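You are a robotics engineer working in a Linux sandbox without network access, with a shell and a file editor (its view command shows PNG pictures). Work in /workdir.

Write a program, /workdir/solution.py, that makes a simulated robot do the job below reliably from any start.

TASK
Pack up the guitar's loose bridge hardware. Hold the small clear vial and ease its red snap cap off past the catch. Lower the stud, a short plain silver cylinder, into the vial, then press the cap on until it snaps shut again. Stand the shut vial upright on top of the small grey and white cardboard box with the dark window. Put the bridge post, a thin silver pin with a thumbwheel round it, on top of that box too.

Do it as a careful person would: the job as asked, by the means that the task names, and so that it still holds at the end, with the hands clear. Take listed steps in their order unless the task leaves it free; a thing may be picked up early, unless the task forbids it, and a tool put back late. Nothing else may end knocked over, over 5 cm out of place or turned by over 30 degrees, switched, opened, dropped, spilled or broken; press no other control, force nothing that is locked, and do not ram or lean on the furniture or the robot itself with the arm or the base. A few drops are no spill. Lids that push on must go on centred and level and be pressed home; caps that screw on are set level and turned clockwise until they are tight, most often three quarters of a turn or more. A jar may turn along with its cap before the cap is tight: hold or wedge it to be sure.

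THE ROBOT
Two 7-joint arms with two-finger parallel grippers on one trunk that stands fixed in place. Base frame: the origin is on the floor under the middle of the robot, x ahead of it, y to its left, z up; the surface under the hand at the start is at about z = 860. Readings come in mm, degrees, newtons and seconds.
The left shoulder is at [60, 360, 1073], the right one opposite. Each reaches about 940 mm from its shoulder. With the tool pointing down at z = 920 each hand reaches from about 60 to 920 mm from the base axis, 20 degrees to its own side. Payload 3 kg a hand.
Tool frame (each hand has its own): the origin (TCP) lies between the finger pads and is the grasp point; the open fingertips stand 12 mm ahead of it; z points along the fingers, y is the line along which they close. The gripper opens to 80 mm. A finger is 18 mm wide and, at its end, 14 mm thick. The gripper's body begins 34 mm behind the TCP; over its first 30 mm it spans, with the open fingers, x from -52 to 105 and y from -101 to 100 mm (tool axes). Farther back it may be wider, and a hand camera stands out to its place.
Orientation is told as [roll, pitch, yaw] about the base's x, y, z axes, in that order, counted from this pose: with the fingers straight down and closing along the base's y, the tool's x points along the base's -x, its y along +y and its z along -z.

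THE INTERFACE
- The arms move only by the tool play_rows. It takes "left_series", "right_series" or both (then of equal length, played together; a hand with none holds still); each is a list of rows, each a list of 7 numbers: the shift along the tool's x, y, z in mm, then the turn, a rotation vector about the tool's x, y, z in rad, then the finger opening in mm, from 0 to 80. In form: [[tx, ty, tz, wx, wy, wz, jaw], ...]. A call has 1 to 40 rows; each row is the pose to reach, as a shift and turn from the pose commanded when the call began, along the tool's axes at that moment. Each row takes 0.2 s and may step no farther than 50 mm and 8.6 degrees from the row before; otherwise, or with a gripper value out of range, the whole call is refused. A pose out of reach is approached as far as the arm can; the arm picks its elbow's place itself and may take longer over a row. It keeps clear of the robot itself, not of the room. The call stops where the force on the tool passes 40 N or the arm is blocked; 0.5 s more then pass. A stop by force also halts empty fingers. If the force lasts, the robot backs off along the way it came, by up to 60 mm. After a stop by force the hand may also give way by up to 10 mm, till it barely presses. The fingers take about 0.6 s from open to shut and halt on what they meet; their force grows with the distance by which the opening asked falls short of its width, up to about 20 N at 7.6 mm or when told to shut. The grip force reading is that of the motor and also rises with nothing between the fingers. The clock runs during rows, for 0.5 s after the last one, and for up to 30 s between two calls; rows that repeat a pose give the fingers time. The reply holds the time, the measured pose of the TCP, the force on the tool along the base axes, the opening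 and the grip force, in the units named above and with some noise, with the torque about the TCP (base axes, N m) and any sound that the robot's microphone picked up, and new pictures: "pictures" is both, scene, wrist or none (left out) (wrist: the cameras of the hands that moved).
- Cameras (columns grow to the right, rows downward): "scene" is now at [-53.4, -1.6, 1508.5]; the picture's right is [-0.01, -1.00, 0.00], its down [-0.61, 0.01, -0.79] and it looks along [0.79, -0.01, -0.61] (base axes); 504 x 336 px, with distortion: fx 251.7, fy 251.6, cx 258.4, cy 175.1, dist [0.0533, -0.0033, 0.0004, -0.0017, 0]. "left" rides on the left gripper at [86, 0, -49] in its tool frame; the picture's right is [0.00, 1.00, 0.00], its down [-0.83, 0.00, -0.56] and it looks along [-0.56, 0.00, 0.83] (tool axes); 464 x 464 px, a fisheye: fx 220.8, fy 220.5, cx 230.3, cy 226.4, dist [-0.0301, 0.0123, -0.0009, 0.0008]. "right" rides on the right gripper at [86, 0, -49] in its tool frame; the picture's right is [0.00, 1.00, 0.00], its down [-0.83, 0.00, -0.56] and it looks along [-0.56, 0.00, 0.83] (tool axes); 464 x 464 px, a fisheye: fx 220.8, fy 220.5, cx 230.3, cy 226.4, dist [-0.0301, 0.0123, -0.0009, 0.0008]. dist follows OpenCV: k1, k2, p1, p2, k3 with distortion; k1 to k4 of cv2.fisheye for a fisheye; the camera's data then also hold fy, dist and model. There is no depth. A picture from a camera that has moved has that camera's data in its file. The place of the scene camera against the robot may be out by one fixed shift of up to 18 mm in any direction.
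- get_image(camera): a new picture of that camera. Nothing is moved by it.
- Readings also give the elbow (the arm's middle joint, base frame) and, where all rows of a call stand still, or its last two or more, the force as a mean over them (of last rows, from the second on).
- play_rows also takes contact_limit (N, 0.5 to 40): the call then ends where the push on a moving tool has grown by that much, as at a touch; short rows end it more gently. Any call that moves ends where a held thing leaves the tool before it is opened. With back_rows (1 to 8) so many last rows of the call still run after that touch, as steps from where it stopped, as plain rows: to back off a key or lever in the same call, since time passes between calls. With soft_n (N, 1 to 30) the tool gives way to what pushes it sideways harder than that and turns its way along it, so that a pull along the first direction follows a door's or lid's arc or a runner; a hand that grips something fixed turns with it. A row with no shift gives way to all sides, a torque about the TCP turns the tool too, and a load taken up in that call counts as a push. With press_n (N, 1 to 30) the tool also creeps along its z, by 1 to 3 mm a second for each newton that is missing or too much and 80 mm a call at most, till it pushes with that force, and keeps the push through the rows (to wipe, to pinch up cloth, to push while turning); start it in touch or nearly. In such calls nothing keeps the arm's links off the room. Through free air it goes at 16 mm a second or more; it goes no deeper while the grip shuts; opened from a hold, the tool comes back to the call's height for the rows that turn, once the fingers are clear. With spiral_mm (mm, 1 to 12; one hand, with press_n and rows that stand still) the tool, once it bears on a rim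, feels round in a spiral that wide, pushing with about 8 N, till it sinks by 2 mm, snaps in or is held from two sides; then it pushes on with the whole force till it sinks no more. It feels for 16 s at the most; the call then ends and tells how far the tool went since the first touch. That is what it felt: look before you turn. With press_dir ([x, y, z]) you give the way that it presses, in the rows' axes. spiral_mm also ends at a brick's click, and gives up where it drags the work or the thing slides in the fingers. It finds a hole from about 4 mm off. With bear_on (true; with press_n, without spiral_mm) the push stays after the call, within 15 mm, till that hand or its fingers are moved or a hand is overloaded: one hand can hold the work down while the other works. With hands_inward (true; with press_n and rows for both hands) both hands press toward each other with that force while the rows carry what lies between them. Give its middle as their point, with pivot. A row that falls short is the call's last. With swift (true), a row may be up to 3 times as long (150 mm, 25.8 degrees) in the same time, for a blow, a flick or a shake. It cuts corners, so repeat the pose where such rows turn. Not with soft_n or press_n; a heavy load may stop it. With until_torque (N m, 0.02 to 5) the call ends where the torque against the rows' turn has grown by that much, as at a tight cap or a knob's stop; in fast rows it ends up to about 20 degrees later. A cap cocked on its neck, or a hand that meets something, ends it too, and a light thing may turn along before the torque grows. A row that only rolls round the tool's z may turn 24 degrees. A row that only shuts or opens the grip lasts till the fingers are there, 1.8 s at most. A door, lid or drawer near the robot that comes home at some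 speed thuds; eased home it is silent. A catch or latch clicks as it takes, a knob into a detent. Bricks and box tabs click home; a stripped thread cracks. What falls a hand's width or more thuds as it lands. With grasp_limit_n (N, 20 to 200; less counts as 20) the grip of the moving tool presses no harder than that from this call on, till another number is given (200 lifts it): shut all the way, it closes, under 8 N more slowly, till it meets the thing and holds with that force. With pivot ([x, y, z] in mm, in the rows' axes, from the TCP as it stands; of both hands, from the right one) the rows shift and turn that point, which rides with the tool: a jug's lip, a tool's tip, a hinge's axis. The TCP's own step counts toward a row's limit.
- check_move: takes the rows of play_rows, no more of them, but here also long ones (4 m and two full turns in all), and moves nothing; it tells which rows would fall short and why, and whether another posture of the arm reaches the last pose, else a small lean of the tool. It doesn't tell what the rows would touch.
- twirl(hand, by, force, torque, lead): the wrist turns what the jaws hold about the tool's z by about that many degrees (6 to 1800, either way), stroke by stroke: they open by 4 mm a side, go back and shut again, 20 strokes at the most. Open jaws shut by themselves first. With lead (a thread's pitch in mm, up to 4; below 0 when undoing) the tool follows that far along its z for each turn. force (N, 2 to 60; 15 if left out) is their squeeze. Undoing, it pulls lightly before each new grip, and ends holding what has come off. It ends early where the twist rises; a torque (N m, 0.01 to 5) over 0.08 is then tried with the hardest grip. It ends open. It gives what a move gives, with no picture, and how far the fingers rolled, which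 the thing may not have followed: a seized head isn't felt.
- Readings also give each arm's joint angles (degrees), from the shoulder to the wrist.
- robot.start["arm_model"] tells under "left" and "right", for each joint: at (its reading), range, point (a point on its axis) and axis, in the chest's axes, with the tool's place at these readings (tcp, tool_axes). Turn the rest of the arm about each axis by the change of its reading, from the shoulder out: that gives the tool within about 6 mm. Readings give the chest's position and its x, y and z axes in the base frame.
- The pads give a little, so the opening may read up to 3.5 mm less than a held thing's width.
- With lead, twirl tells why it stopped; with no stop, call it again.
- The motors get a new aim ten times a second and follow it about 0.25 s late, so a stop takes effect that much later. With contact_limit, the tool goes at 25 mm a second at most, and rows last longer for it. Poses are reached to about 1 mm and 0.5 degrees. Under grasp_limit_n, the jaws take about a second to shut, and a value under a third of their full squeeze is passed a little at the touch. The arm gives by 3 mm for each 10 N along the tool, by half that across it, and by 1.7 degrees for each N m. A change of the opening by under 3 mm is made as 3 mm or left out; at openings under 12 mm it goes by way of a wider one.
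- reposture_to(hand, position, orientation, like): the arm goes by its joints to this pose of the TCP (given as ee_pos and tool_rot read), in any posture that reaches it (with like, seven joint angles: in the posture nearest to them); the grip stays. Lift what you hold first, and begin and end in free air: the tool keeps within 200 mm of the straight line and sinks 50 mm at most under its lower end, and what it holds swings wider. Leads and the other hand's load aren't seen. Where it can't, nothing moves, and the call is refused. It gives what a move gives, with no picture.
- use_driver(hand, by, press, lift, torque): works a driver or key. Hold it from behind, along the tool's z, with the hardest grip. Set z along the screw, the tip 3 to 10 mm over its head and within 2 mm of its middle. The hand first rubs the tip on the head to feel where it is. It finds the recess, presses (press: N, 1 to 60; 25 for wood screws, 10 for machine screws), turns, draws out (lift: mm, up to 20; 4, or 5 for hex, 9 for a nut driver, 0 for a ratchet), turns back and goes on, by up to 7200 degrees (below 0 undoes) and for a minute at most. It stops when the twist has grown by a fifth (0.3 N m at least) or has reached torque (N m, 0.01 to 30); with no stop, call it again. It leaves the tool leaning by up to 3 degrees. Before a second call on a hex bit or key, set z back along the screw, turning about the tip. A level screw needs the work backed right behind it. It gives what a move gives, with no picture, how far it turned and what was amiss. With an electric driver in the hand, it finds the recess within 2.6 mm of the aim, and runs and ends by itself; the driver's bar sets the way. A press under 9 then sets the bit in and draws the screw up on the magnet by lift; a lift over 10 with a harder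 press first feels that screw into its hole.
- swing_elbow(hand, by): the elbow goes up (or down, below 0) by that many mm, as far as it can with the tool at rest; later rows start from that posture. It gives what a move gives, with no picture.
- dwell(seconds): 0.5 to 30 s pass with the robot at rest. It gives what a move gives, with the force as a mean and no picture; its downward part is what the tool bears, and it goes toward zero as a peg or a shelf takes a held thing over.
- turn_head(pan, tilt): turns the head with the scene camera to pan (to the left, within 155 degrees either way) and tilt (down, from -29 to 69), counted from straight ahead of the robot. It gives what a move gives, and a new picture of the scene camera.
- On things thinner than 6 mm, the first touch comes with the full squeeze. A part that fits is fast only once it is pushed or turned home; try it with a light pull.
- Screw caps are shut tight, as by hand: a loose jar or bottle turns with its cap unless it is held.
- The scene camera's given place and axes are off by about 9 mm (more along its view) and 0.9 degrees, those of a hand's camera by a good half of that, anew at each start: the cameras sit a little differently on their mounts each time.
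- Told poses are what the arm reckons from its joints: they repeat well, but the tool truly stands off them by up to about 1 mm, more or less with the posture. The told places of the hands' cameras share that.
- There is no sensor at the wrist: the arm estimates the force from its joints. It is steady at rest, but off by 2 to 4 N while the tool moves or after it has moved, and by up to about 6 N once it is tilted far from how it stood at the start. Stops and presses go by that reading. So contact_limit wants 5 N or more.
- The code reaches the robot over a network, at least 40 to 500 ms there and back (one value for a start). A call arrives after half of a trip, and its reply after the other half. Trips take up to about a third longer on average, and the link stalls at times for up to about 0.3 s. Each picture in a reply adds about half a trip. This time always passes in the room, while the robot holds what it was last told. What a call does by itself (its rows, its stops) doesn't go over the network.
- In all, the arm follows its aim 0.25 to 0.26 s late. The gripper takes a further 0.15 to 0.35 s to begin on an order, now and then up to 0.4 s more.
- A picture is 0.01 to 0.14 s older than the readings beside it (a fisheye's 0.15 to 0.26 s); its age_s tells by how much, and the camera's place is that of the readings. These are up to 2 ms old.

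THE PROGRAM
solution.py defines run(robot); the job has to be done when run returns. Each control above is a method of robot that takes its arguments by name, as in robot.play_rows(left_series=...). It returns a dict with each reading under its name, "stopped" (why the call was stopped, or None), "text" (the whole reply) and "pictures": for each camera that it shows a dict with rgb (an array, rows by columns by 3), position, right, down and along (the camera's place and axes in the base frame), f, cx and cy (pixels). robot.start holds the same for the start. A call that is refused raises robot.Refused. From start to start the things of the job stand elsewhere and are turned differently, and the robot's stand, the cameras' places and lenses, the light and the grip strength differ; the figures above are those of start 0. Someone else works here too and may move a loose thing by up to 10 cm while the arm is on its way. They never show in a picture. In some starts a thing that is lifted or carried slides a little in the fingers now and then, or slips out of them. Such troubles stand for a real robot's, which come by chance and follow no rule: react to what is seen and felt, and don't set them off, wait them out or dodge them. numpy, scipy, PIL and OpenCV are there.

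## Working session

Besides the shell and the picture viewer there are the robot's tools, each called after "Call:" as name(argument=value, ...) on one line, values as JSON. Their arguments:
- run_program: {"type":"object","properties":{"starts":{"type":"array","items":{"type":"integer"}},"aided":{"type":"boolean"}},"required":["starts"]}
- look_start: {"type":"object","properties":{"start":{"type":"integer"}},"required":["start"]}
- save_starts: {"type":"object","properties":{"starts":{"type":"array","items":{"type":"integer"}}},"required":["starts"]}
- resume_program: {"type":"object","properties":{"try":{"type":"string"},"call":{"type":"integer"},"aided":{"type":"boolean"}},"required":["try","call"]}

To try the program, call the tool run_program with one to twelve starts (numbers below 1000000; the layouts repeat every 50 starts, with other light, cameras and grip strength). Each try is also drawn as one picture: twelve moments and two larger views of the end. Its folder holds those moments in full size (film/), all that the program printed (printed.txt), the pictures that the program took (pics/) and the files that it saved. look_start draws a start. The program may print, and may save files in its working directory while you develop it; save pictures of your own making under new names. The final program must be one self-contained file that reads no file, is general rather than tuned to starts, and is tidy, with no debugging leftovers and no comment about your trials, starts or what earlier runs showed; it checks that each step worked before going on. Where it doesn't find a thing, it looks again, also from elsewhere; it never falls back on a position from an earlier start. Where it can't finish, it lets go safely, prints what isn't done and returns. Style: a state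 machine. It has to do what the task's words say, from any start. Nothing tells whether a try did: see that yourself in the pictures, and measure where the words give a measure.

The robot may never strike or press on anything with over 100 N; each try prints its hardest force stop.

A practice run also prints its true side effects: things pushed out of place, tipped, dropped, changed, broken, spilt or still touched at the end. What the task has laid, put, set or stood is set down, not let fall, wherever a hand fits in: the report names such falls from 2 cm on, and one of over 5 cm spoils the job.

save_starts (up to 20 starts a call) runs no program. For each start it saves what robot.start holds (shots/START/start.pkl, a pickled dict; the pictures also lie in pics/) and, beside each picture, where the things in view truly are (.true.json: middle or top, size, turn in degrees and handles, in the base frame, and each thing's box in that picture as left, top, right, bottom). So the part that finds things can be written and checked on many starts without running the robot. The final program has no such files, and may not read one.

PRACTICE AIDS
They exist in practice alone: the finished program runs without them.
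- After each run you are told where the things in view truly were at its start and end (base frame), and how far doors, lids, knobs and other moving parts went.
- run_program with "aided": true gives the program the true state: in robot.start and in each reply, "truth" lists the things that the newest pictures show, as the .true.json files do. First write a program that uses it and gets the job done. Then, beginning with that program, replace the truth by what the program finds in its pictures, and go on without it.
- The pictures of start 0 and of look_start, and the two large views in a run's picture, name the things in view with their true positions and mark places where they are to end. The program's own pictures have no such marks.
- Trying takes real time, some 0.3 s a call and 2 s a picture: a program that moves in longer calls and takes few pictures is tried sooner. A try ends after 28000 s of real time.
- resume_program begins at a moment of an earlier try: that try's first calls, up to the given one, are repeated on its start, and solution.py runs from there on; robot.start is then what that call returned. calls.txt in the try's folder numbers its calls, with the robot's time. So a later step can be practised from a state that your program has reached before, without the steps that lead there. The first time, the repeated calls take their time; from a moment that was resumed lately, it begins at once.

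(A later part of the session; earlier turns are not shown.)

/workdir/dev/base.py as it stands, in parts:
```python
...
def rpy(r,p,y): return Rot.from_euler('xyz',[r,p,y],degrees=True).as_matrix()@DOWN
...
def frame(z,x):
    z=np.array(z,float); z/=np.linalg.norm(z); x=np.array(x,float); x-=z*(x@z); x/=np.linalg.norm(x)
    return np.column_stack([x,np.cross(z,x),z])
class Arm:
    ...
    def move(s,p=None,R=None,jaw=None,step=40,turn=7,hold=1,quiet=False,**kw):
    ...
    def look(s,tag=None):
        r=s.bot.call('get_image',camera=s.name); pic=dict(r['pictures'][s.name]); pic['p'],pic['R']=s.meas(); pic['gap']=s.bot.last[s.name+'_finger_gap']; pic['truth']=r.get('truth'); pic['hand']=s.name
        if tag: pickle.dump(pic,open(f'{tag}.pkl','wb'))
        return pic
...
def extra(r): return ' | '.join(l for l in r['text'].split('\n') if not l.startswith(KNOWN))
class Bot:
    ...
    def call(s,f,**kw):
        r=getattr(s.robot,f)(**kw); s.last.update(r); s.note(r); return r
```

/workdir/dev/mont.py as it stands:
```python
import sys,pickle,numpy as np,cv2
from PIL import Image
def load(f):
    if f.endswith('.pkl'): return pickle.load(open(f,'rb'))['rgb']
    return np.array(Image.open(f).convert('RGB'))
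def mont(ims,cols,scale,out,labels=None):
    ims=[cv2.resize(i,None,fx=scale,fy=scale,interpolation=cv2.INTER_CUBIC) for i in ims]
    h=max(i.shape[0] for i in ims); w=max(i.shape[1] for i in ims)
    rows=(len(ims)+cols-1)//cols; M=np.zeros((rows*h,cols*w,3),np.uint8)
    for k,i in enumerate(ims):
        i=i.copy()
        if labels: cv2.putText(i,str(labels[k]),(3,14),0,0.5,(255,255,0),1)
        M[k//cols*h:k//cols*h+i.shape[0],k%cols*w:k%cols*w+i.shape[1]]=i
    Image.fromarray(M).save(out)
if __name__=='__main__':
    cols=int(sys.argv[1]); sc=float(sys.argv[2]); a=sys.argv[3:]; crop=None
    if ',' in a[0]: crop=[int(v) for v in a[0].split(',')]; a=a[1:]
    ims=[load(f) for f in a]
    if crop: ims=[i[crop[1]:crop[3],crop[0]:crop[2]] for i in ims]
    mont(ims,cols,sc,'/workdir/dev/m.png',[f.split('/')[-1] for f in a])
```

```bash
cd /workdir; cat > solution.py <<'E'
import sys; sys.path.insert(0,'/workdir/dev')
from base import *
def run(robot):
    b=Bot(robot); L,R=b.L,b.Rr; L.jaw=0; R.jaw=0
    c=lambda n:np.array(b.T[n]['centre'])
    def show(*ns):
        for n in ns: t=b.T[n]; print('   TRUE',n,t['centre'],t['yaw'],t['tilt'],t['foot_top_z'],end='')
        print()
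    R.move([500,80,1037],step=2); R.move([500,80,1046])
    L.move(jaw=50,hold=2); L.move([500,220,1010]); R.look('c0'); show('red vial cap','fret wire vial')
    L.move([500,300,1100],rpy(0,0,0))
    u=np.array([.375,-.927,0]); v=np.array([.927,.375,0]); B=np.array([748,-262,0.])
    R.move([600,-50,1050]); R.move(B+u*15+[0,0,1020],rpy(0,0,22)); R.look('c1')
    R.move(B+u*15+[0,0,950]); R.move(B+u*15+[0,0,930],step=2,contact_limit=5); R.look('c2'); show('red vial cap','fret wire vial','bridge box')
    R.move(jaw=40,hold=2); R.move(R.p+[0,0,70]); R.look('c3'); show('red vial cap','fret wire vial','bridge box')
    R.move([600,-250,1100])
    L.move([601,375,950],rpy(0,0,117-180),jaw=30); L.look('c4'); show('bridge post')
    a=np.array([math.cos(math.radians(117)),math.sin(math.radians(117)),0])
    L.move(np.array([601,375,873.5])-a*6,step=20); L.look('c5'); L.move(jaw=0,hold=2); L.look('c6'); show('bridge post')
    L.move(L.p+[0,0,50]); L.look('c7'); show('bridge post')
    L.move([520,100,925],rpy(0,0,0)); L.move([520,100,880]);  L.move([520,100,868],step=1,contact_limit=5); L.look('c8'); show('bridge post')
    L.move(jaw=25,hold=3); L.look('c9'); show('bridge post'); L.move([520,100,930]); L.look('c10'); show('bridge post')
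    L.move([500,350,1050])
    R.move([520,100,1050],rpy(0,0,0),jaw=30); R.move([520,100,930]); R.look('c11'); show('bridge post')
    t=b.T['bridge post']; a=np.array([math.cos(math.radians(t['yaw'])),math.sin(math.radians(t['yaw'])),0]); p=c('bridge post')-a*6
    R.move([p[0],p[1],873.5],step=20); R.move(jaw=0,hold=2); R.move(R.p+[0,0,150]); R.look('c12'); show('bridge post')
    q=B-u*25
    R.move(q+[0,0,1020],rpy(0,0,22)); R.move(q+[0,0,915],step=20); R.move(q+[0,0,900],step=1,contact_limit=5); R.look('c13'); show('bridge post')
    R.move(jaw=22,hold=3); R.move(R.p+[0,0,90],step=15); R.look('c14'); show('bridge post','fret wire vial','bridge box')
    b.call('dwell',seconds=10); R.look('c15'); show('bridge post','fret wire vial','bridge box')
E
```

```text
(no output)
```

Call:
resume_program(try="005_start0", call=74, aided=true)

```text
start 0: the program ran to its end; ended at 161 s after 49 calls; force stops 0; side effects: none; picture: runs/007_start0/film.png
truly, at the start (base frame, mm): fret wire vial middle [500.0, 100.0, 878.0], turned -90.0 degrees; tailpiece stud middle [797.0, -210.0, 868.0], turned -90.0 degrees; bridge box middle [748.0, -262.0, 876.0], turned -68.0 degrees; bridge post middle [601.0, 375.0, 867.0], turned 117.0 degrees; red vial cap middle [500.0, 100.0, 902.0], turned -90.0 degrees; unfinished guitar body middle [548.0, -340.0, 899.0], turned -95.0 degrees; box flap middle [723.0, -203.0, 877.0], turned to -0.0 degrees (shut 0.0, open 150.0); body routing template middle [470.0, -238.0, 868.0], turned -90.0 degrees; test box level knob middle [752.0, -78.0, 903.0], turned to 0.0 degrees (shut 0.0, open 270.0); green pencil middle [609.0, -467.0, 925.0], turned 121.0 degrees; pickup test box middle [739.0, -103.0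, 880.0], turned -122.0 degrees; drill chuck key middle [732.0, -351.0, 869.0], turned -180.0 degrees; cavity cover template middle [645.0, -50.0, 862.0], turned -90.0 degrees; vernier caliper middle [662.0, -42.0, 866.0], turned -106.0 degrees; small yellow screwdriver middle [743.0, -367.0, 866.0], turned 43.0 degrees; maple headstock veneer middle [695.0, 380.0, 861.0], turned -93.0 degrees
truly, at the end (base frame, mm): fret wire vial middle [760.0, -290.0, 911.0], turned -151.0 degrees; tailpiece stud middle [761.0, -291.0, 904.0], turned -91.0 degrees; bridge box middle [748.0, -262.0, 876.0], turned -68.0 degrees; bridge post middle [743.0, -237.0, 901.0], turned 31.0 degrees; red vial cap middle [760.0, -290.0, 935.0], turned -151.0 degrees; box flap middle [723.0, -203.0, 877.0], turned to -0.0 degrees (shut 0.0, open 150.0); test box toggle switch middle [703.0, -130.0, 908.0], turned to 32.0 degrees (shut 32.0, open -32.0); drill chuck key middle [732.0, -351.0, 869.0], turned -180.0 degrees; pickup test box middle [739.0, -103.0, 880.0], turned -122.0 degrees; test box level knob middle [752.0, -78.0, 903.0], turned to 0.0 degrees (shut 0.0, open 270.0); small yellow screwdriver middle [743.0, -367.0, 866.0], turned 43.0 degrees; amber screwdriver middle [764.0, -371.0, 868.0], turned 53.0 degrees; long steel ruler middle [922.0, -314.0, 886.0], turned -107.0 degrees; black centre punch middle [756.0, -424.0, 865.0], turned -123.0 degrees; unfinished guitar body middle [548.0, -340.0, 899.0], turned -95.0 degrees; cavity cover template middle [645.0, -50.0, 862.0], turned -90.0 degrees
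truly, parts that move: box flap turns from 0 (shut) to 150 (open) degrees: -0 at the start, -0 to -0 on the way, -0 at the end; test box level knob turns from 0 (shut) to 270 (open) degrees: 0 at the start, 0 to 0 on the way, 0 at the end; caliper slider slides from 0 (shut) to 110 (open) mm: -0 at the start, -0 to -0 on the way, -0 at the end; test box toggle switch turns from 32 (shut) to -32 (open) degrees: 32 at the start, 32 to 32 on the way, 32 at the end; ceiling spotlight switch turns from -28 (shut) to 28 (open) degrees: 28 at the start, 28 to 28 on the way, 28 at the end; bench lamp switch turns from -28 (shut) to 28 (open) degrees: 28 at the start, 28 to 28 on the way, 28 at the end; middle bench drawer slides from 0 (shut) to 340 (open) mm: 0 at the start, 0 to 0 on the way, 0 at the end
4 [856.0, 880.0]
left t 128.2 cmd [ 500.  350. 1050.] err [-0.2 -0.   0.1] [0. 0. 0.] F [-0.6, -0.1, -0.1] T [-0.1, -0.08, -0.03] gap 25.0 0.0 stop None 
right t 131.2 cmd [ 520.  100. 1050.] err [-1.3 -0.2 -1.5] [ 0.1  0.1 -0.1] F [0.5, 1.1, 0.4] T [-0.23, 0.16, -0.05] gap 29.6 0.0 stop None 
right t 132.6 cmd [520. 100. 930.] err [-0.9 -0.2 -1.2] [ 0.1  0.1 -0.1] F [0.4, 0.4, 0.2] T [-0.07, 0.22, -0.03] gap 29.6 0.0 stop None 
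   TRUE bridge post [562.0, 180.0, 868.0] -12.0 104 [856.0, 880.0]
right t 134.7 cmd [556.1 181.2 873.5] err [-1.1 -0.4 -0.1] [ 0.1  0.1 -0.1] F [0.1, -1.6, 3.8] T [-0.02, 0.23, -0.05] gap 30.0 0.0 stop None 
right t 136.3 cmd [556.1 181.2 873.5] err [-0.8 -0.2 -0.1] [ 0.1 -0.1 -0.2] F [0.2, -1.4, 5.7] T [-0.09, 0.2, -0.05] gap 14.4 19.9 stop None 
right t 137.9 cmd [ 556.1  181.2 1023.5] err [-0.8 -0.1 -1.4] [ 0.1 -0.  -0.2] F [0.9, 1.0, -0.3] T [-0.13, 0.16, -0.03] gap 14.4 20.4 stop None 
   TRUE bridge post [563.0, 180.0, 1018.0] -22.0 105 [1005.0, 1030.0]
right t 141.2 cmd [ 738.6 -238.8 1020. ] err [-1.2 -0.8 -1.1] [-0.2 -0.2 -0.1] F [0.8, -0.9, -0.3] T [0.03, 0.23, -0.01] gap 14.4 20.5 stop None 
right t 143.2 cmd [ 738.6 -238.8  915. ] err [-1.3 -0.4 -1.4] [-0.2 -0.2 -0. ] F [0.9, 0.0, -1.0] T [-0.01, 0.14, 0.01] gap 14.4 20.2 stop None 
right t 145.7 cmd [ 738.6 -238.8  900. ] err [-0.6  0.2  7.5] [-0.3 -0.3 -0. ] F [0.4, 0.1, 1.9] T [-0.06, 0.13, 0.07] gap 14.4 20.1 stop stopped in row 9 (right hand): the force on the tool changed by as much as was asked; the commanded pose now lies on the row's line, as far along as the tool got stopped in row 9 (right hand): the force on the tool changed by as much as was asked; the commanded pose now lies on the row's line, as far along as the tool got
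   TRUE bridge post [743.0, -237.0, 903.0] 22.0 104 [891.0, 915.0]
right t 147.7 cmd [ 738.  -238.6  907.5] err [-0.1 -1.1 -0.1] [0.1 0.3 0. ] F [0.8, 0.6, 2.2] T [-0.17, 0.16, 0.07] gap 22.2 0.2 stop None 
right t 149.7 cmd [ 738.  -238.6  997.5] err [ 0.1 -1.  -0.4] [0.3 0.3 0. ] F [1.4, 0.5, -0.2] T [-0.1, 0.3, -0.05] gap 22.2 0.0 stop None 
   TRUE bridge post [743.0, -237.0, 901.0] 31.0 104 [889.0, 913.0]   TRUE fret wire vial [760.0, -290.0, 911.0] -151.0 0 [893.0, 928.0]   TRUE bridge box [748.0, -262.0, 876.0] -68.0 0 [860.0, 893.0]
   TRUE bridge post [743.0, -237.0, 901.0] 31.0 104 [889.0, 913.0]   TRUE fret wire vial [760.0, -290.0, 911.0] -151.0 0 [893.0, 928.0]   TRUE bridge box [748.0, -262.0, 876.0] -68.0 0 [860.0, 893.0]
```

```bash
cd /workdir/runs/007_start0; cut -c1-190 printed.txt | sed 's/ T \[[^]]*\]//';  python3 ../../dev/mont.py 4 1.5 100,130,380,400 c{0,1,2,3,4,5,6,7,8,9,10,11,12,13,14,15}.pkl
```

```text
right t 87.2 cmd [ 500.   80. 1037.] err [-0.2  0.8  7. ] [ 0.2 -0.1 -0. ] F [-1.3, -0.9, 15.1] gap 22.6 19.9 stop None heard: snap
right t 88.2 cmd [ 500.   80. 1046.] err [0.2 0.1 1. ] [0.  0.1 0. ] F [-0.4, 0.5, 1.6] gap 22.6 20.2 stop None 
left t 89.8 cmd [ 499.3   80.4 1009.6] err [ 0.7 -0.6  0. ] [0.  0.  0.1] F [-1.4, -0.2, 0.3] gap 49.9 0.1 stop None 
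left t 91.5 cmd [ 500.  220. 1010.] err [-0.1 -0.4  0.3] [-0. -0.  0.] F [-1.3, -0.6, 0.4] gap 49.9 0.1 stop None 
   TRUE red vial cap [500.0, 80.0, 1037.0] -90.0 0 [1031.0, 1043.0]   TRUE fret wire vial [500.0, 80.0, 1012.0] -90.0 0 [995.0, 1030.0]
left t 96.1 cmd [ 500.  300. 1100.] err [-0.2 -0.2  0.4] [ 0.2 -0.2  0.2] F [-0.3, -0.2, 1.0] gap 49.9 0.0 stop None 
right t 97.9 cmd [ 600.  -50. 1050.] err [ 0.5 -0.2 -0.5] [-0.1  0.   0. ] F [1.2, 1.0, -0.1] gap 22.6 19.5 stop None 
right t 100.7 cmd [ 753.6 -275.9 1020. ] err [ 0.6  0.3 -0.5] [-0.1  0.2  0.1] F [0.5, -0.3, -0.3] gap 22.6 20.2 stop None 
right t 102.0 cmd [ 753.6 -275.9  950. ] err [-0.3  0.3 -0.3] [-0.1  0.2  0.1] F [2.2, 0.3, -0.1] gap 22.6 20.3 stop None 
right t 103.9 cmd [ 753.6 -275.9  930. ] err [ 0.9  0.4 14.3] [-0.1  0.2  0.1] F [2.3, 0.2, 0.6] gap 22.6 19.6 stop stopped in row 7 (right hand): the force on the tool
   TRUE red vial cap [754.0, -276.0, 935.0] -158.0 0 [929.0, 941.0]   TRUE fret wire vial [754.0, -276.0, 911.0] -158.0 0 [893.0, 928.0]   TRUE bridge box [748.0, -262.0, 876.0] -68.0 0 [860
right t 105.7 cmd [ 754.5 -275.5  944.3] err [-0.1  0.  -0.1] [0. 0. 0.] F [2.2, 0.2, -0.7] gap 39.8 0.0 stop None 
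right t 106.9 cmd [ 754.5 -275.5 1014.3] err [-1.1 -0.1 -0.5] [0. 0. 0.] F [1.4, 0.7, 0.9] gap 39.8 0.1 stop None 
   TRUE red vial cap [754.0, -276.0, 935.0] -158.0 0 [929.0, 941.0]   TRUE fret wire vial [754.0, -276.0, 911.0] -158.0 0 [893.0, 928.0]   TRUE bridge box [748.0, -262.0, 876.0] -68.0 0 [860
right t 108.8 cmd [ 600. -250. 1100.] err [-1.7 -0.5 -1. ] [-0.1 -0.1  0. ] F [0.8, -0.3, 1.0] gap 39.8 0.0 stop None 
left t 111.4 cmd [601. 375. 950.] err [0.4 0.5 1.2] [ 0.1 -0.4  0.2] F [1.1, -0.9, 0.5] gap 30.0 0.1 stop None 
   TRUE bridge post [601.0, 375.0, 867.0] 117.0 5 [858.0, 876.0]
left t 113.2 cmd [603.7 369.7 873.5] err [0.8 0.9 1. ] [ 0.1 -0.4  0.3] F [0.2, 0.1, 0.5] gap 30.0 0.1 stop None 
left t 114.9 cmd [603.7 369.7 873.5] err [0.8 0.9 1.1] [ 0.1 -0.5  0.3] F [0.2, 0.1, 0.5] gap 14.4 19.9 stop None 
   TRUE bridge post [602.0, 375.0, 867.0] 117.0 6 [859.0, 876.0]
left t 116.3 cmd [603.7 369.7 923.5] err [0.7 0.7 1. ] [ 0.1 -0.4  0.2] F [0.1, 0.5, 0.1] gap 14.8 20.0 stop None 
   TRUE bridge post [602.0, 375.0, 917.0] 117.0 6 [908.0, 926.0]
left t 118.6 cmd [520. 100. 925.] err [11.  33.8  0.2] [ 0.4 -0.4 -7.6] F [-0.2, 0.9, -0.5] gap 0.0 15.8 stop stopped in row 8 (left hand): the held thing left the tool
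left t 119.8 cmd [520. 100. 880.] err [-0.3  0.2  0.2] [ 0.   0.  -0.1] F [-0.2, 1.0, -0.8] gap 0.0 15.5 stop None 
left t 122.4 cmd [520. 100. 868.] err [-0.1  0.3  4.5] [ 0.   0.  -0.1] F [0.5, 1.6, 0.9] gap 0.0 16.0 stop stopped in row 10 (left hand): the force on the tool change
   TRUE bridge post [562.0, 180.0, 868.0] -12.0 104 [856.0, 880.0]
left t 124.4 cmd [519.9 100.3 872.5] err [0.1 0.  0.1] [0. 0. 0.] F [0.4, 1.7, 1.1] gap 25.0 0.0 stop None 
   TRUE bridge post [562.0, 180.0, 868.0] -12.0 104 [856.0, 880.0]
left t 125.7 cmd [520. 100. 930.] err [-0.6 -0.5  0.4] [0. 0. 0.] F [0.5, 2.1, 0.4] gap 25.0 0.0 stop None 
   TRUE bridge post [562.0, 180.0, 868.0] -12.0 104 [856.0, 880.0]
left t 128.2 cmd [ 500.  350. 1050.] err [-0.2 -0.   0.1] [0. 0. 0.] F [-0.6, -0.1, -0.1] gap 25.0 0.0 stop None 
right t 131.2 cmd [ 520.  100. 1050.] err [-1.3 -0.2 -1.5] [ 0.1  0.1 -0.1] F [0.5, 1.1, 0.4] gap 29.6 0.0 stop None 
right t 132.6 cmd [520. 100. 930.] err [-0.9 -0.2 -1.2] [ 0.1  0.1 -0.1] F [0.4, 0.4, 0.2] gap 29.6 0.0 stop None 
   TRUE bridge post [562.0, 180.0, 868.0] -12.0 104 [856.0, 880.0]
right t 134.7 cmd [556.1 181.2 873.5] err [-1.1 -0.4 -0.1] [ 0.1  0.1 -0.1] F [0.1, -1.6, 3.8] gap 30.0 0.0 stop None 
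right t 136.3 cmd [556.1 181.2 873.5] err [-0.8 -0.2 -0.1] [ 0.1 -0.1 -0.2] F [0.2, -1.4, 5.7] gap 14.4 19.9 stop None 
right t 137.9 cmd [ 556.1  181.2 1023.5] err [-0.8 -0.1 -1.4] [ 0.1 -0.  -0.2] F [0.9, 1.0, -0.3] gap 14.4 20.4 stop None 
   TRUE bridge post [563.0, 180.0, 1018.0] -22.0 105 [1005.0, 1030.0]
right t 141.2 cmd [ 738.6 -238.8 1020. ] err [-1.2 -0.8 -1.1] [-0.2 -0.2 -0.1] F [0.8, -0.9, -0.3] gap 14.4 20.5 stop None 
right t 143.2 cmd [ 738.6 -238.8  915. ] err [-1.3 -0.4 -1.4] [-0.2 -0.2 -0. ] F [0.9, 0.0, -1.0] gap 14.4 20.2 stop None 
right t 145.7 cmd [ 738.6 -238.8  900. ] err [-0.6  0.2  7.5] [-0.3 -0.3 -0. ] F [0.4, 0.1, 1.9] gap 14.4 20.1 stop stopped in row 9 (right hand): the force on the tool
   TRUE bridge post [743.0, -237.0, 903.0] 22.0 104 [891.0, 915.0]
right t 147.7 cmd [ 738.  -238.6  907.5] err [-0.1 -1.1 -0.1] [0.1 0.3 0. ] F [0.8, 0.6, 2.2] gap 22.2 0.2 stop None 
right t 149.7 cmd [ 738.  -238.6  997.5] err [ 0.1 -1.  -0.4] [0.3 0.3 0. ] F [1.4, 0.5, -0.2] gap 22.2 0.0 stop None 
   TRUE bridge post [743.0, -237.0, 901.0] 31.0 104 [889.0, 913.0]   TRUE fret wire vial [760.0, -290.0, 911.0] -151.0 0 [893.0, 928.0]   TRUE bridge box [748.0, -262.0, 876.0] -68.0 0 [860.
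   TRUE bridge post [743.0, -237.0, 901.0] 31.0 104 [889.0, 913.0]   TRUE fret wire vial [760.0, -290.0, 911.0] -151.0 0 [893.0, 928.0]   TRUE bridge box [748.0, -262.0, 876.0] -68.0 0 [860.
```

View /workdir/dev/m.png

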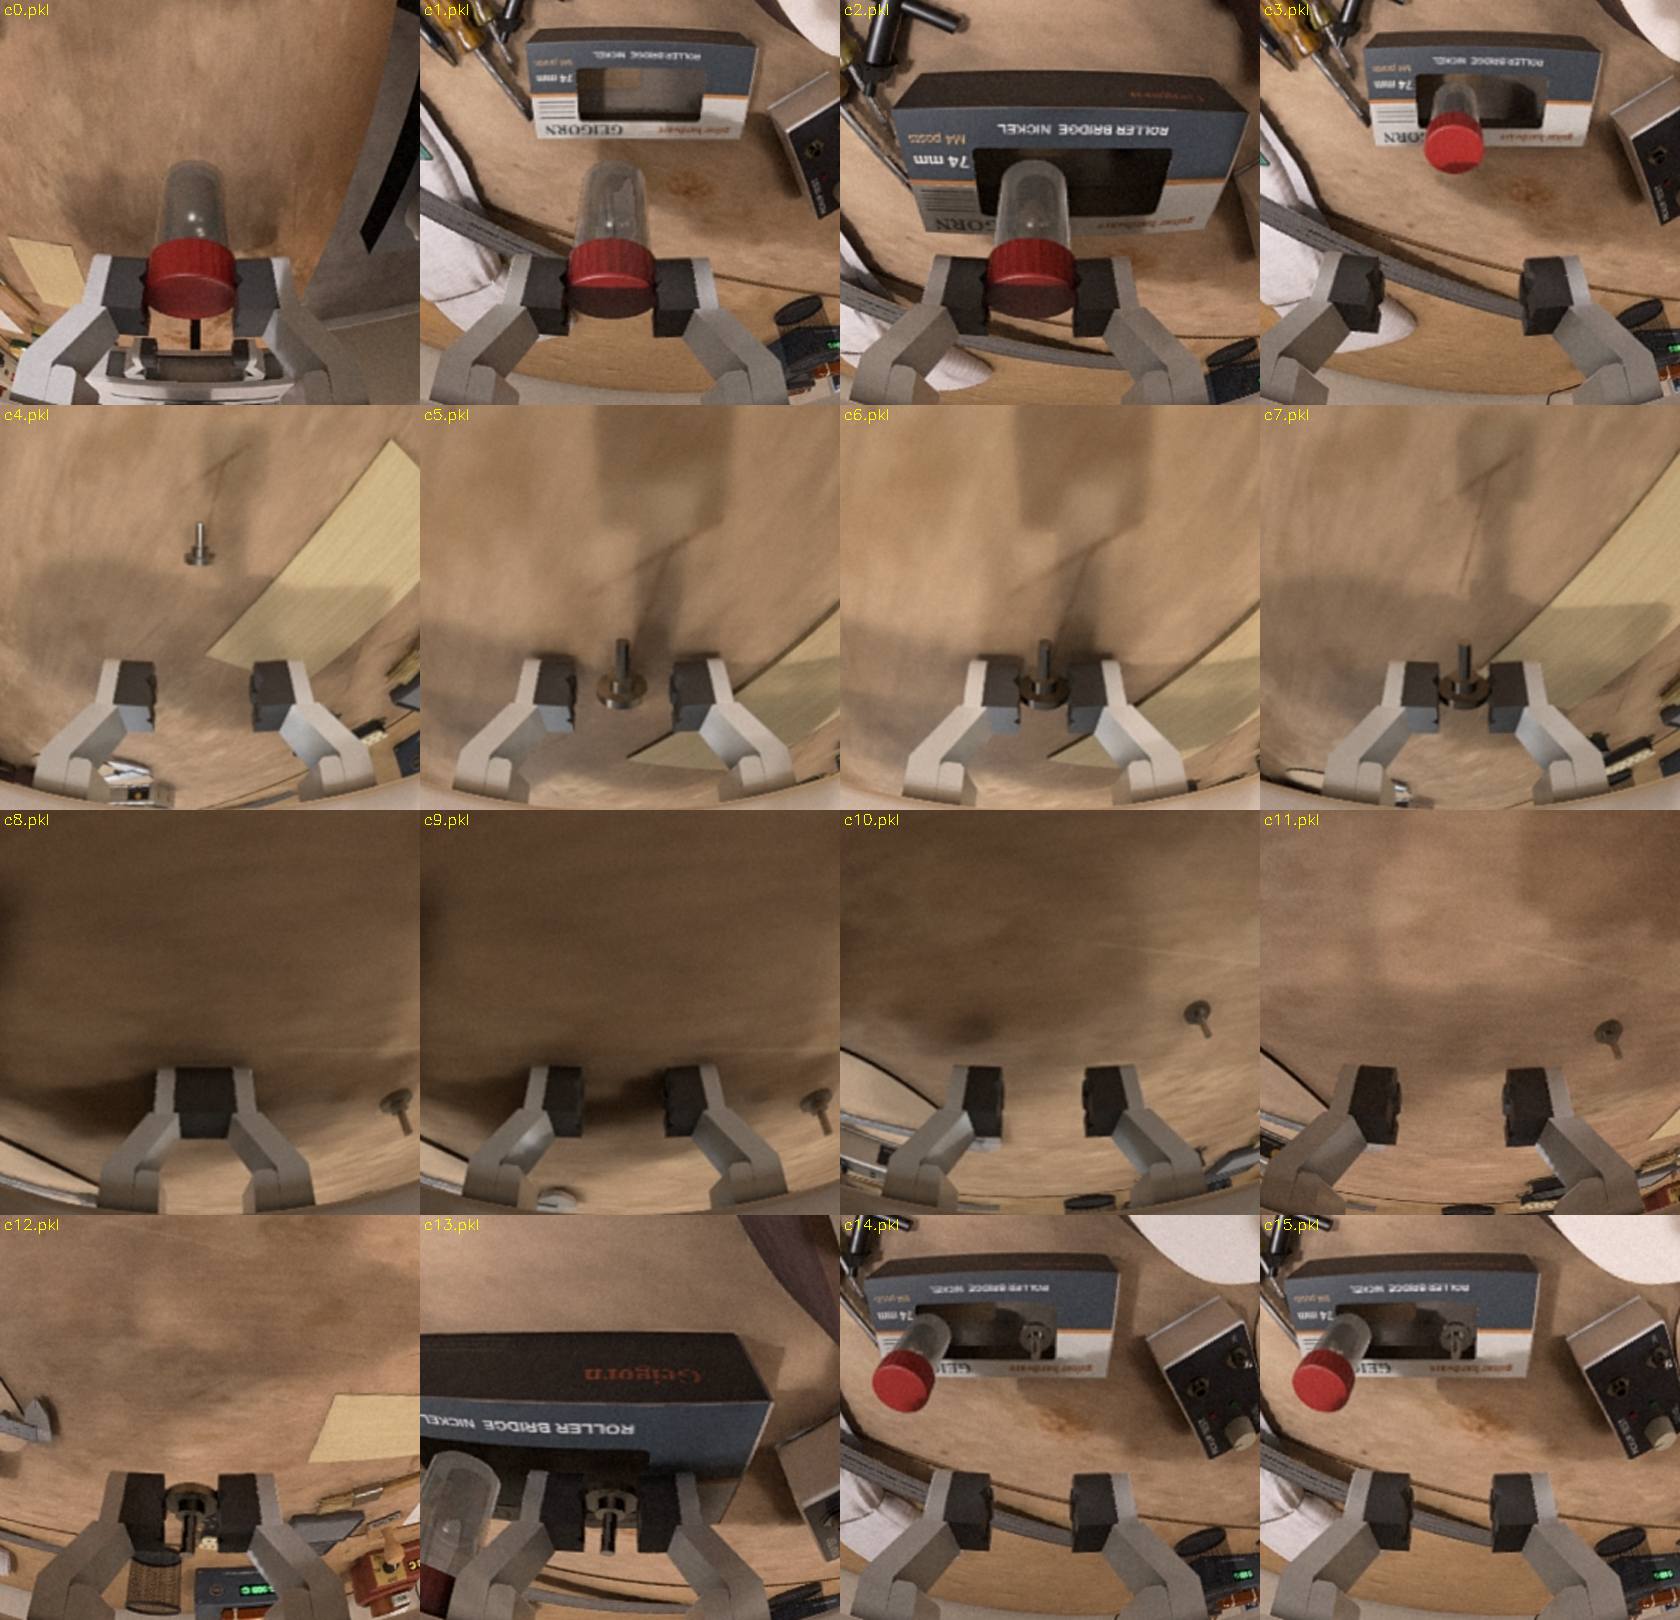

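```bash
cd /workdir; cat > dev/cam.py <<'E'
import numpy as np, cv2, pickle
class Cam:
    def __init__(s,pic):
        s.rgb=pic['rgb']; s.c=np.array(pic['position'],float); s.R=np.column_stack([pic['right'],pic['down'],pic['along']])
        s.K=np.array([[pic['f'],0,pic['cx']],[0,pic['fy'],pic['cy']],[0,0,1.]]); s.D=np.array(pic['dist'],float)
    def project(s,P):
        q=(np.asarray(P,float)-s.c)@s.R; r=np.hypot(q[...,0],q[...,1])+1e-9; t=np.arctan2(r,q[...,2]); t2=t*t; k=s.D
        d=t*(1+t2*(k[0]+t2*(k[1]+t2*(k[2]+t2*k[3]))))/r
        return np.stack([s.K[0,0]*q[...,0]*d+s.K[0,2],s.K[1,1]*q[...,1]*d+s.K[1,2]],-1)
    def ray(s,uv):
        uv=np.asarray(uv,float); x=(uv[...,0]-s.K[0,2])/s.K[0,0]; y=(uv[...,1]-s.K[1,2])/s.K[1,1]; d=np.hypot(x,y)+1e-12; t=d.copy(); k=s.D
        for _ in range(8): t2=t*t; t=d/(1+t2*(k[0]+t2*(k[1]+t2*(k[2]+t2*k[3]))))
        return np.stack([x/d*np.sin(t),y/d*np.sin(t),np.cos(t)],-1)@s.R.T
    def sample(s,P,img=None):
        uv=s.project(P).astype(np.float32); return cv2.remap(s.rgb if img is None else img,uv[...,0],uv[...,1],cv2.INTER_CUBIC)
def tri(cs,uvs):
    A=0;b=0
    for c,uv in zip(cs,uvs):
        d=c.ray(uv); M=np.eye(3)-np.outer(d,d); A=A+M; b=b+M@c.c
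    return np.linalg.solve(A,b)
def ld(f): return pickle.load(open(f,'rb'))
E
python3 - <<'E'
import sys; sys.path.insert(0,'dev')
from cam import *
from PIL import Image
cs=[Cam(ld(f'runs/004_start0/{n}.pkl')) for n in ['a4','a5']]
uv=[]
for c in cs:
    g=cv2.GaussianBlur(c.rgb.astype(float).sum(2),(0,0),2); g[:,:270]=0; g[300:]=0; g[:200]=0; y,x=np.unravel_index(g.argmax(),g.shape); uv.append((x,y))
print(uv,tri(cs,uv))
print('elbow',tri(cs,[((932-554)/1.1,209/1.1),((1494-1108)/1.1,219/1.1)]),'base',tri(cs,[((924-554)/1.1,120/1.1),((1490-1108)/1.1,120/1.1)]))
u=np.array([.375,-.927,0]); v=np.array([.927,.375,0]); B=np.array([748,-262,893.])
a,b=np.meshgrid(np.arange(-80,80,.2),np.arange(-45,45,.2))
out=[]
for n in ['r_stud70','r_box']:
    c=Cam(ld(f'runs/003_start0/{n}.pkl')); im=c.sample(B+a[...,None]*u-b[...,None]*v)
    for k in range(0,800,50): im[:8,k]=255; 
    for k in range(25,450,50): im[k,:8]=255
    out.append(im)
Image.fromarray(np.vstack(out)).save('dev/m.png')
E
```

```text
[(np.int64(280), np.int64(230)), (np.int64(284), np.int64(244))] [ 740.98993792 -635.24873667 1533.63779704]
elbow [1189.95037024 -888.38106802 1418.57647824] base [ 989.25070433 -751.37517298  931.33576385]
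```

View /workdir/dev/m.png

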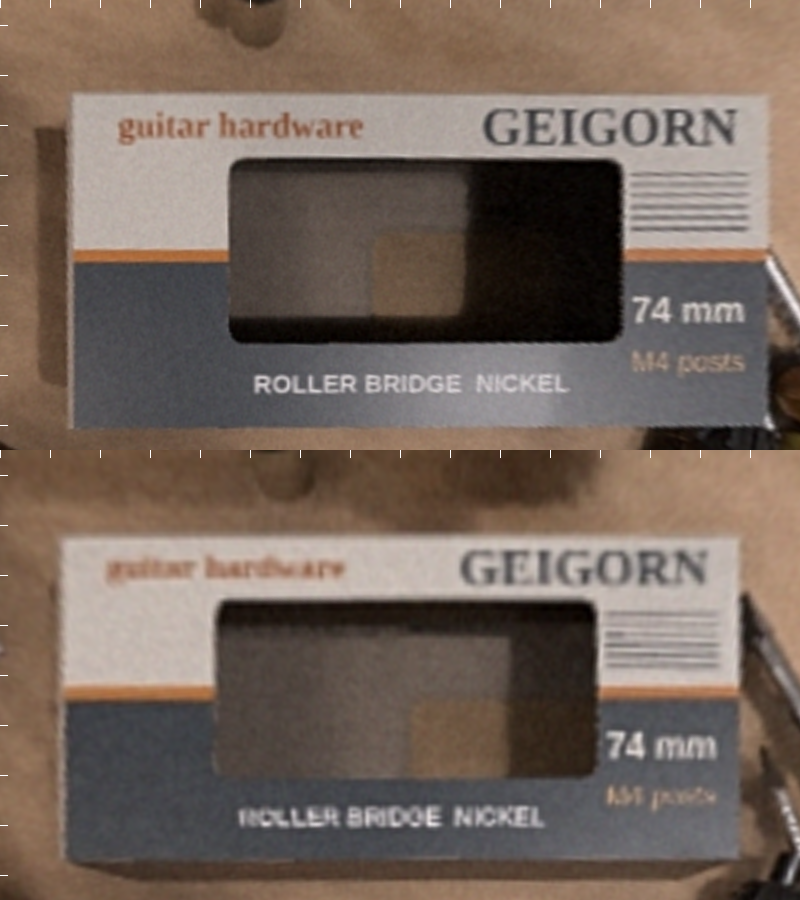

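```bash
cd /workdir; cat > solution.py <<'E'
import sys; sys.path.insert(0,'/workdir/dev')
from base import *
class End(Exception): pass
def run(robot):
    try: go(robot)
    except End as e: print('END',e)
def go(robot):
    b=Bot(robot); L,R=b.L,b.Rr
    c=lambda n:np.array(b.T[n]['centre'])
    N={'cap':'red vial cap','vial':'fret wire vial','stud':'tailpiece stud','post':'bridge post','box':'bridge box'}
    cnt=[0]; seen={}
    def look(A,tag,*held):
        pic=A.look(f'{cnt[0]:02d}_{tag}'); cnt[0]+=1
        s=tag
        for k,n in N.items():
            t=b.T.get(n)
            if t is None: continue
            now=(t['centre'],t['yaw'],t['tilt'])
            if k in held: s+=f"  [{k} in hand {(pic['R'].T@(np.array(t['centre'])-pic['p'])).round(1)} yaw {t['yaw']} tilt {t['tilt']}]"
            elif seen.get(k)!=now: s+=f'  {k} {now}'
            seen[k]=now
        print(round(b.last['t']),s,'gap',pic['gap'])
    def mv(A,*a,**k):
        r=A.move(*a,quiet=True,**k)
        if extra(r): print('      ',A.name,r['t'],A.p.round(1),extra(r)[:100])
        if r['stopped'] and 'left the tool' in r['stopped']:
            b.call('dwell',seconds=2); A.move(A.p+[0,0,40],quiet=True); look(A,'lost'); raise End('slip')
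        return r
    def fresh(A,k,z,R_,jaw,off=lambda:0):
        for i in range(3):
            p=c(N[k])+off(); mv(A,[p[0],p[1],z],R_(),jaw=jaw); look(A,'over_'+k)
            if np.linalg.norm(c(N[k])+off()-p)<2: return p
    for i,(p,o) in enumerate([([520,380,1080],(0,0,0)),([640,330,1060],(0,15,-50)),([560,180,1020],(15,-10,-100)),([500,260,1040],(-15,0,40))]):
        mv(L,p,rpy(*o),jaw=80); look(L,f'calL{i}')
    W=np.array([500,80,1010.]); RL=frame([0,-1,0],[0,0,-1])
    mv(L,[500,330,1100],rpy(0,0,0)); mv(L,W+[0,220,60],RL,jaw=50)
    for i,(p,o) in enumerate([([780,-230,1090],(0,0,0)),([760,-300,1060],(-15,0,-50)),([760,-120,1050],(0,-15,60)),([600,0,1060],(10,10,100))]):
        mv(R,p,rpy(*o),jaw=80); look(R,f'calR{i}')
    p=fresh(R,'cap',960,lambda:rpy(0,0,90),45)
    mv(R,[p[0],p[1],909],step=20); look(R,'at_cap'); mv(R,jaw=0,hold=2); look(R,'grip_cap','cap')
    mv(R,R.p+[0,0,40],step=20); mv(R,W+[0,0,35],step=20); look(R,'vial_up','cap')
    mv(L,W+[0,100,0]); mv(L,W,step=20); mv(L,jaw=0,hold=2); look(L,'vice','vial')
    mv(R,R.p+[0,0,15],step=1.5); mv(R,R.p+[0,0,30]); look(R,'open','cap')
    mv(L,W+[0,150,0]); look(L,'vice_back','vial')
    S=np.array([p[0],p[1]-20,0]); 
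    if np.linalg.norm(S[:2]-c(N['post'])[:2])<50: S[0]-=70
    S[1]=min(S[1],90)
    mv(R,S+[0,0,882]); look(R,'cap_low','cap'); mv(R,S+[0,0,866],step=2,contact_limit=5); mv(R,jaw=40,hold=2); mv(R,S+[0,0,1030])
    mv(R,c(N['stud'])+[0,0,150],rpy(0,0,22),jaw=80); look(R,'high_stud')
    p=fresh(R,'stud',940,lambda:rpy(0,0,22),30)
    mv(R,[p[0],p[1],881],step=20,contact_limit=8); mv(R,jaw=0,hold=2); look(R,'grip_stud','stud')
    mv(R,R.p+[0,0,100],step=25); look(R,'stud_up','stud')
    mv(R,[600,-30,1000],rpy(0,0,90),step=25); mv(R,[520,30,1080],step=25); mv(L,W); mv(R,W+[0,0,60]); look(R,'stud_over','stud'); look(L,'vice2','vial')
    mv(R,W+[0,0,30],step=3,contact_limit=5); mv(R,R.p+[0,0,1]); mv(R,jaw=22,hold=3); mv(R,W+[0,0,70],jaw=40); look(R,'stud_in')
    mv(L,W+[0,170,0])
    p=fresh(R,'cap',925,lambda:rpy(0,0,90),45)
    mv(R,[p[0],p[1],873.5],step=20); mv(R,jaw=0,hold=2); look(R,'grip_cap2','cap')
    mv(R,R.p+[0,0,40],step=20); mv(R,W+[0,0,60],step=25); mv(L,W); look(R,'cap_over','cap'); look(L,'vice3','vial')
    mv(R,W+[0,0,40]); mv(R,W+[0,0,26],step=1.5); mv(R,W+[0,0,35])
    mv(L,jaw=50,hold=2); mv(L,W+[0,150,0]); look(R,'shut','cap'); mv(L,[500,300,1100],rpy(0,0,0))
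    def bx():
        t=b.T[N['box']]; a=math.radians(t['yaw']); return c(N['box'])*[1,1,0],np.array([math.cos(a),math.sin(a),0]),t['yaw']
    B,u,y=bx()
    mv(R,B+u*38+[0,0,1020],rpy(0,0,y+90),step=25); look(R,'over_box','cap'); B,u,y=bx()
    mv(R,B+u*38+[0,0,952],step=25); mv(R,B+u*38+[0,0,930],step=2,contact_limit=5); mv(R,jaw=40,hold=2); mv(R,R.p+[0,0,70]); look(R,'vial_set')
    mv(R,[600,-250,1100])
    def ax():
        a=math.radians(b.T[N['post']]['yaw']); return np.array([math.cos(a),math.sin(a),0])
    def yaw(lo): return (b.T[N['post']]['yaw']-lo)%180+lo
    p=c(N['post']); mv(L,[p[0]+60,p[1],990],jaw=80); look(L,'high_post')
    p=fresh(L,'post',930,lambda:rpy(0,0,yaw(-120)),30,lambda:-ax()*6)
    mv(L,[p[0],p[1],873.5],step=20); mv(L,jaw=0,hold=2); look(L,'grip_post','post'); mv(L,L.p+[0,0,25],step=10); look(L,'post_up','post')
    mv(L,[520,100,895],rpy(0,0,0),step=20); look(L,'post_carried','post'); mv(L,[520,100,880]); mv(L,[520,100,868],step=1,contact_limit=5)
    mv(L,jaw=25,hold=3); mv(L,[520,100,930]); look(L,'post_set'); mv(L,[500,350,1050])
    mv(R,[520,100,1050],rpy(0,0,0),jaw=30)
    p=fresh(R,'post',930,lambda:rpy(0,0,yaw(-90)),30,lambda:-ax()*6)
    mv(R,[p[0],p[1],873.5],step=20); mv(R,jaw=0,hold=2); mv(R,R.p+[0,0,120],step=20); look(R,'post_up2','post')
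    q=B-u*35
    mv(R,q+[0,0,1000],rpy(0,0,y),step=25); look(R,'post_over','post'); mv(R,q+[0,0,915],step=20); mv(R,q+[0,0,900],step=1,contact_limit=5); look(R,'post_down','post')
    mv(R,jaw=22,hold=3); mv(R,R.p+[0,0,90],step=15); b.call('dwell',seconds=3); look(R,'done')
E
```

```text
(no output)
```

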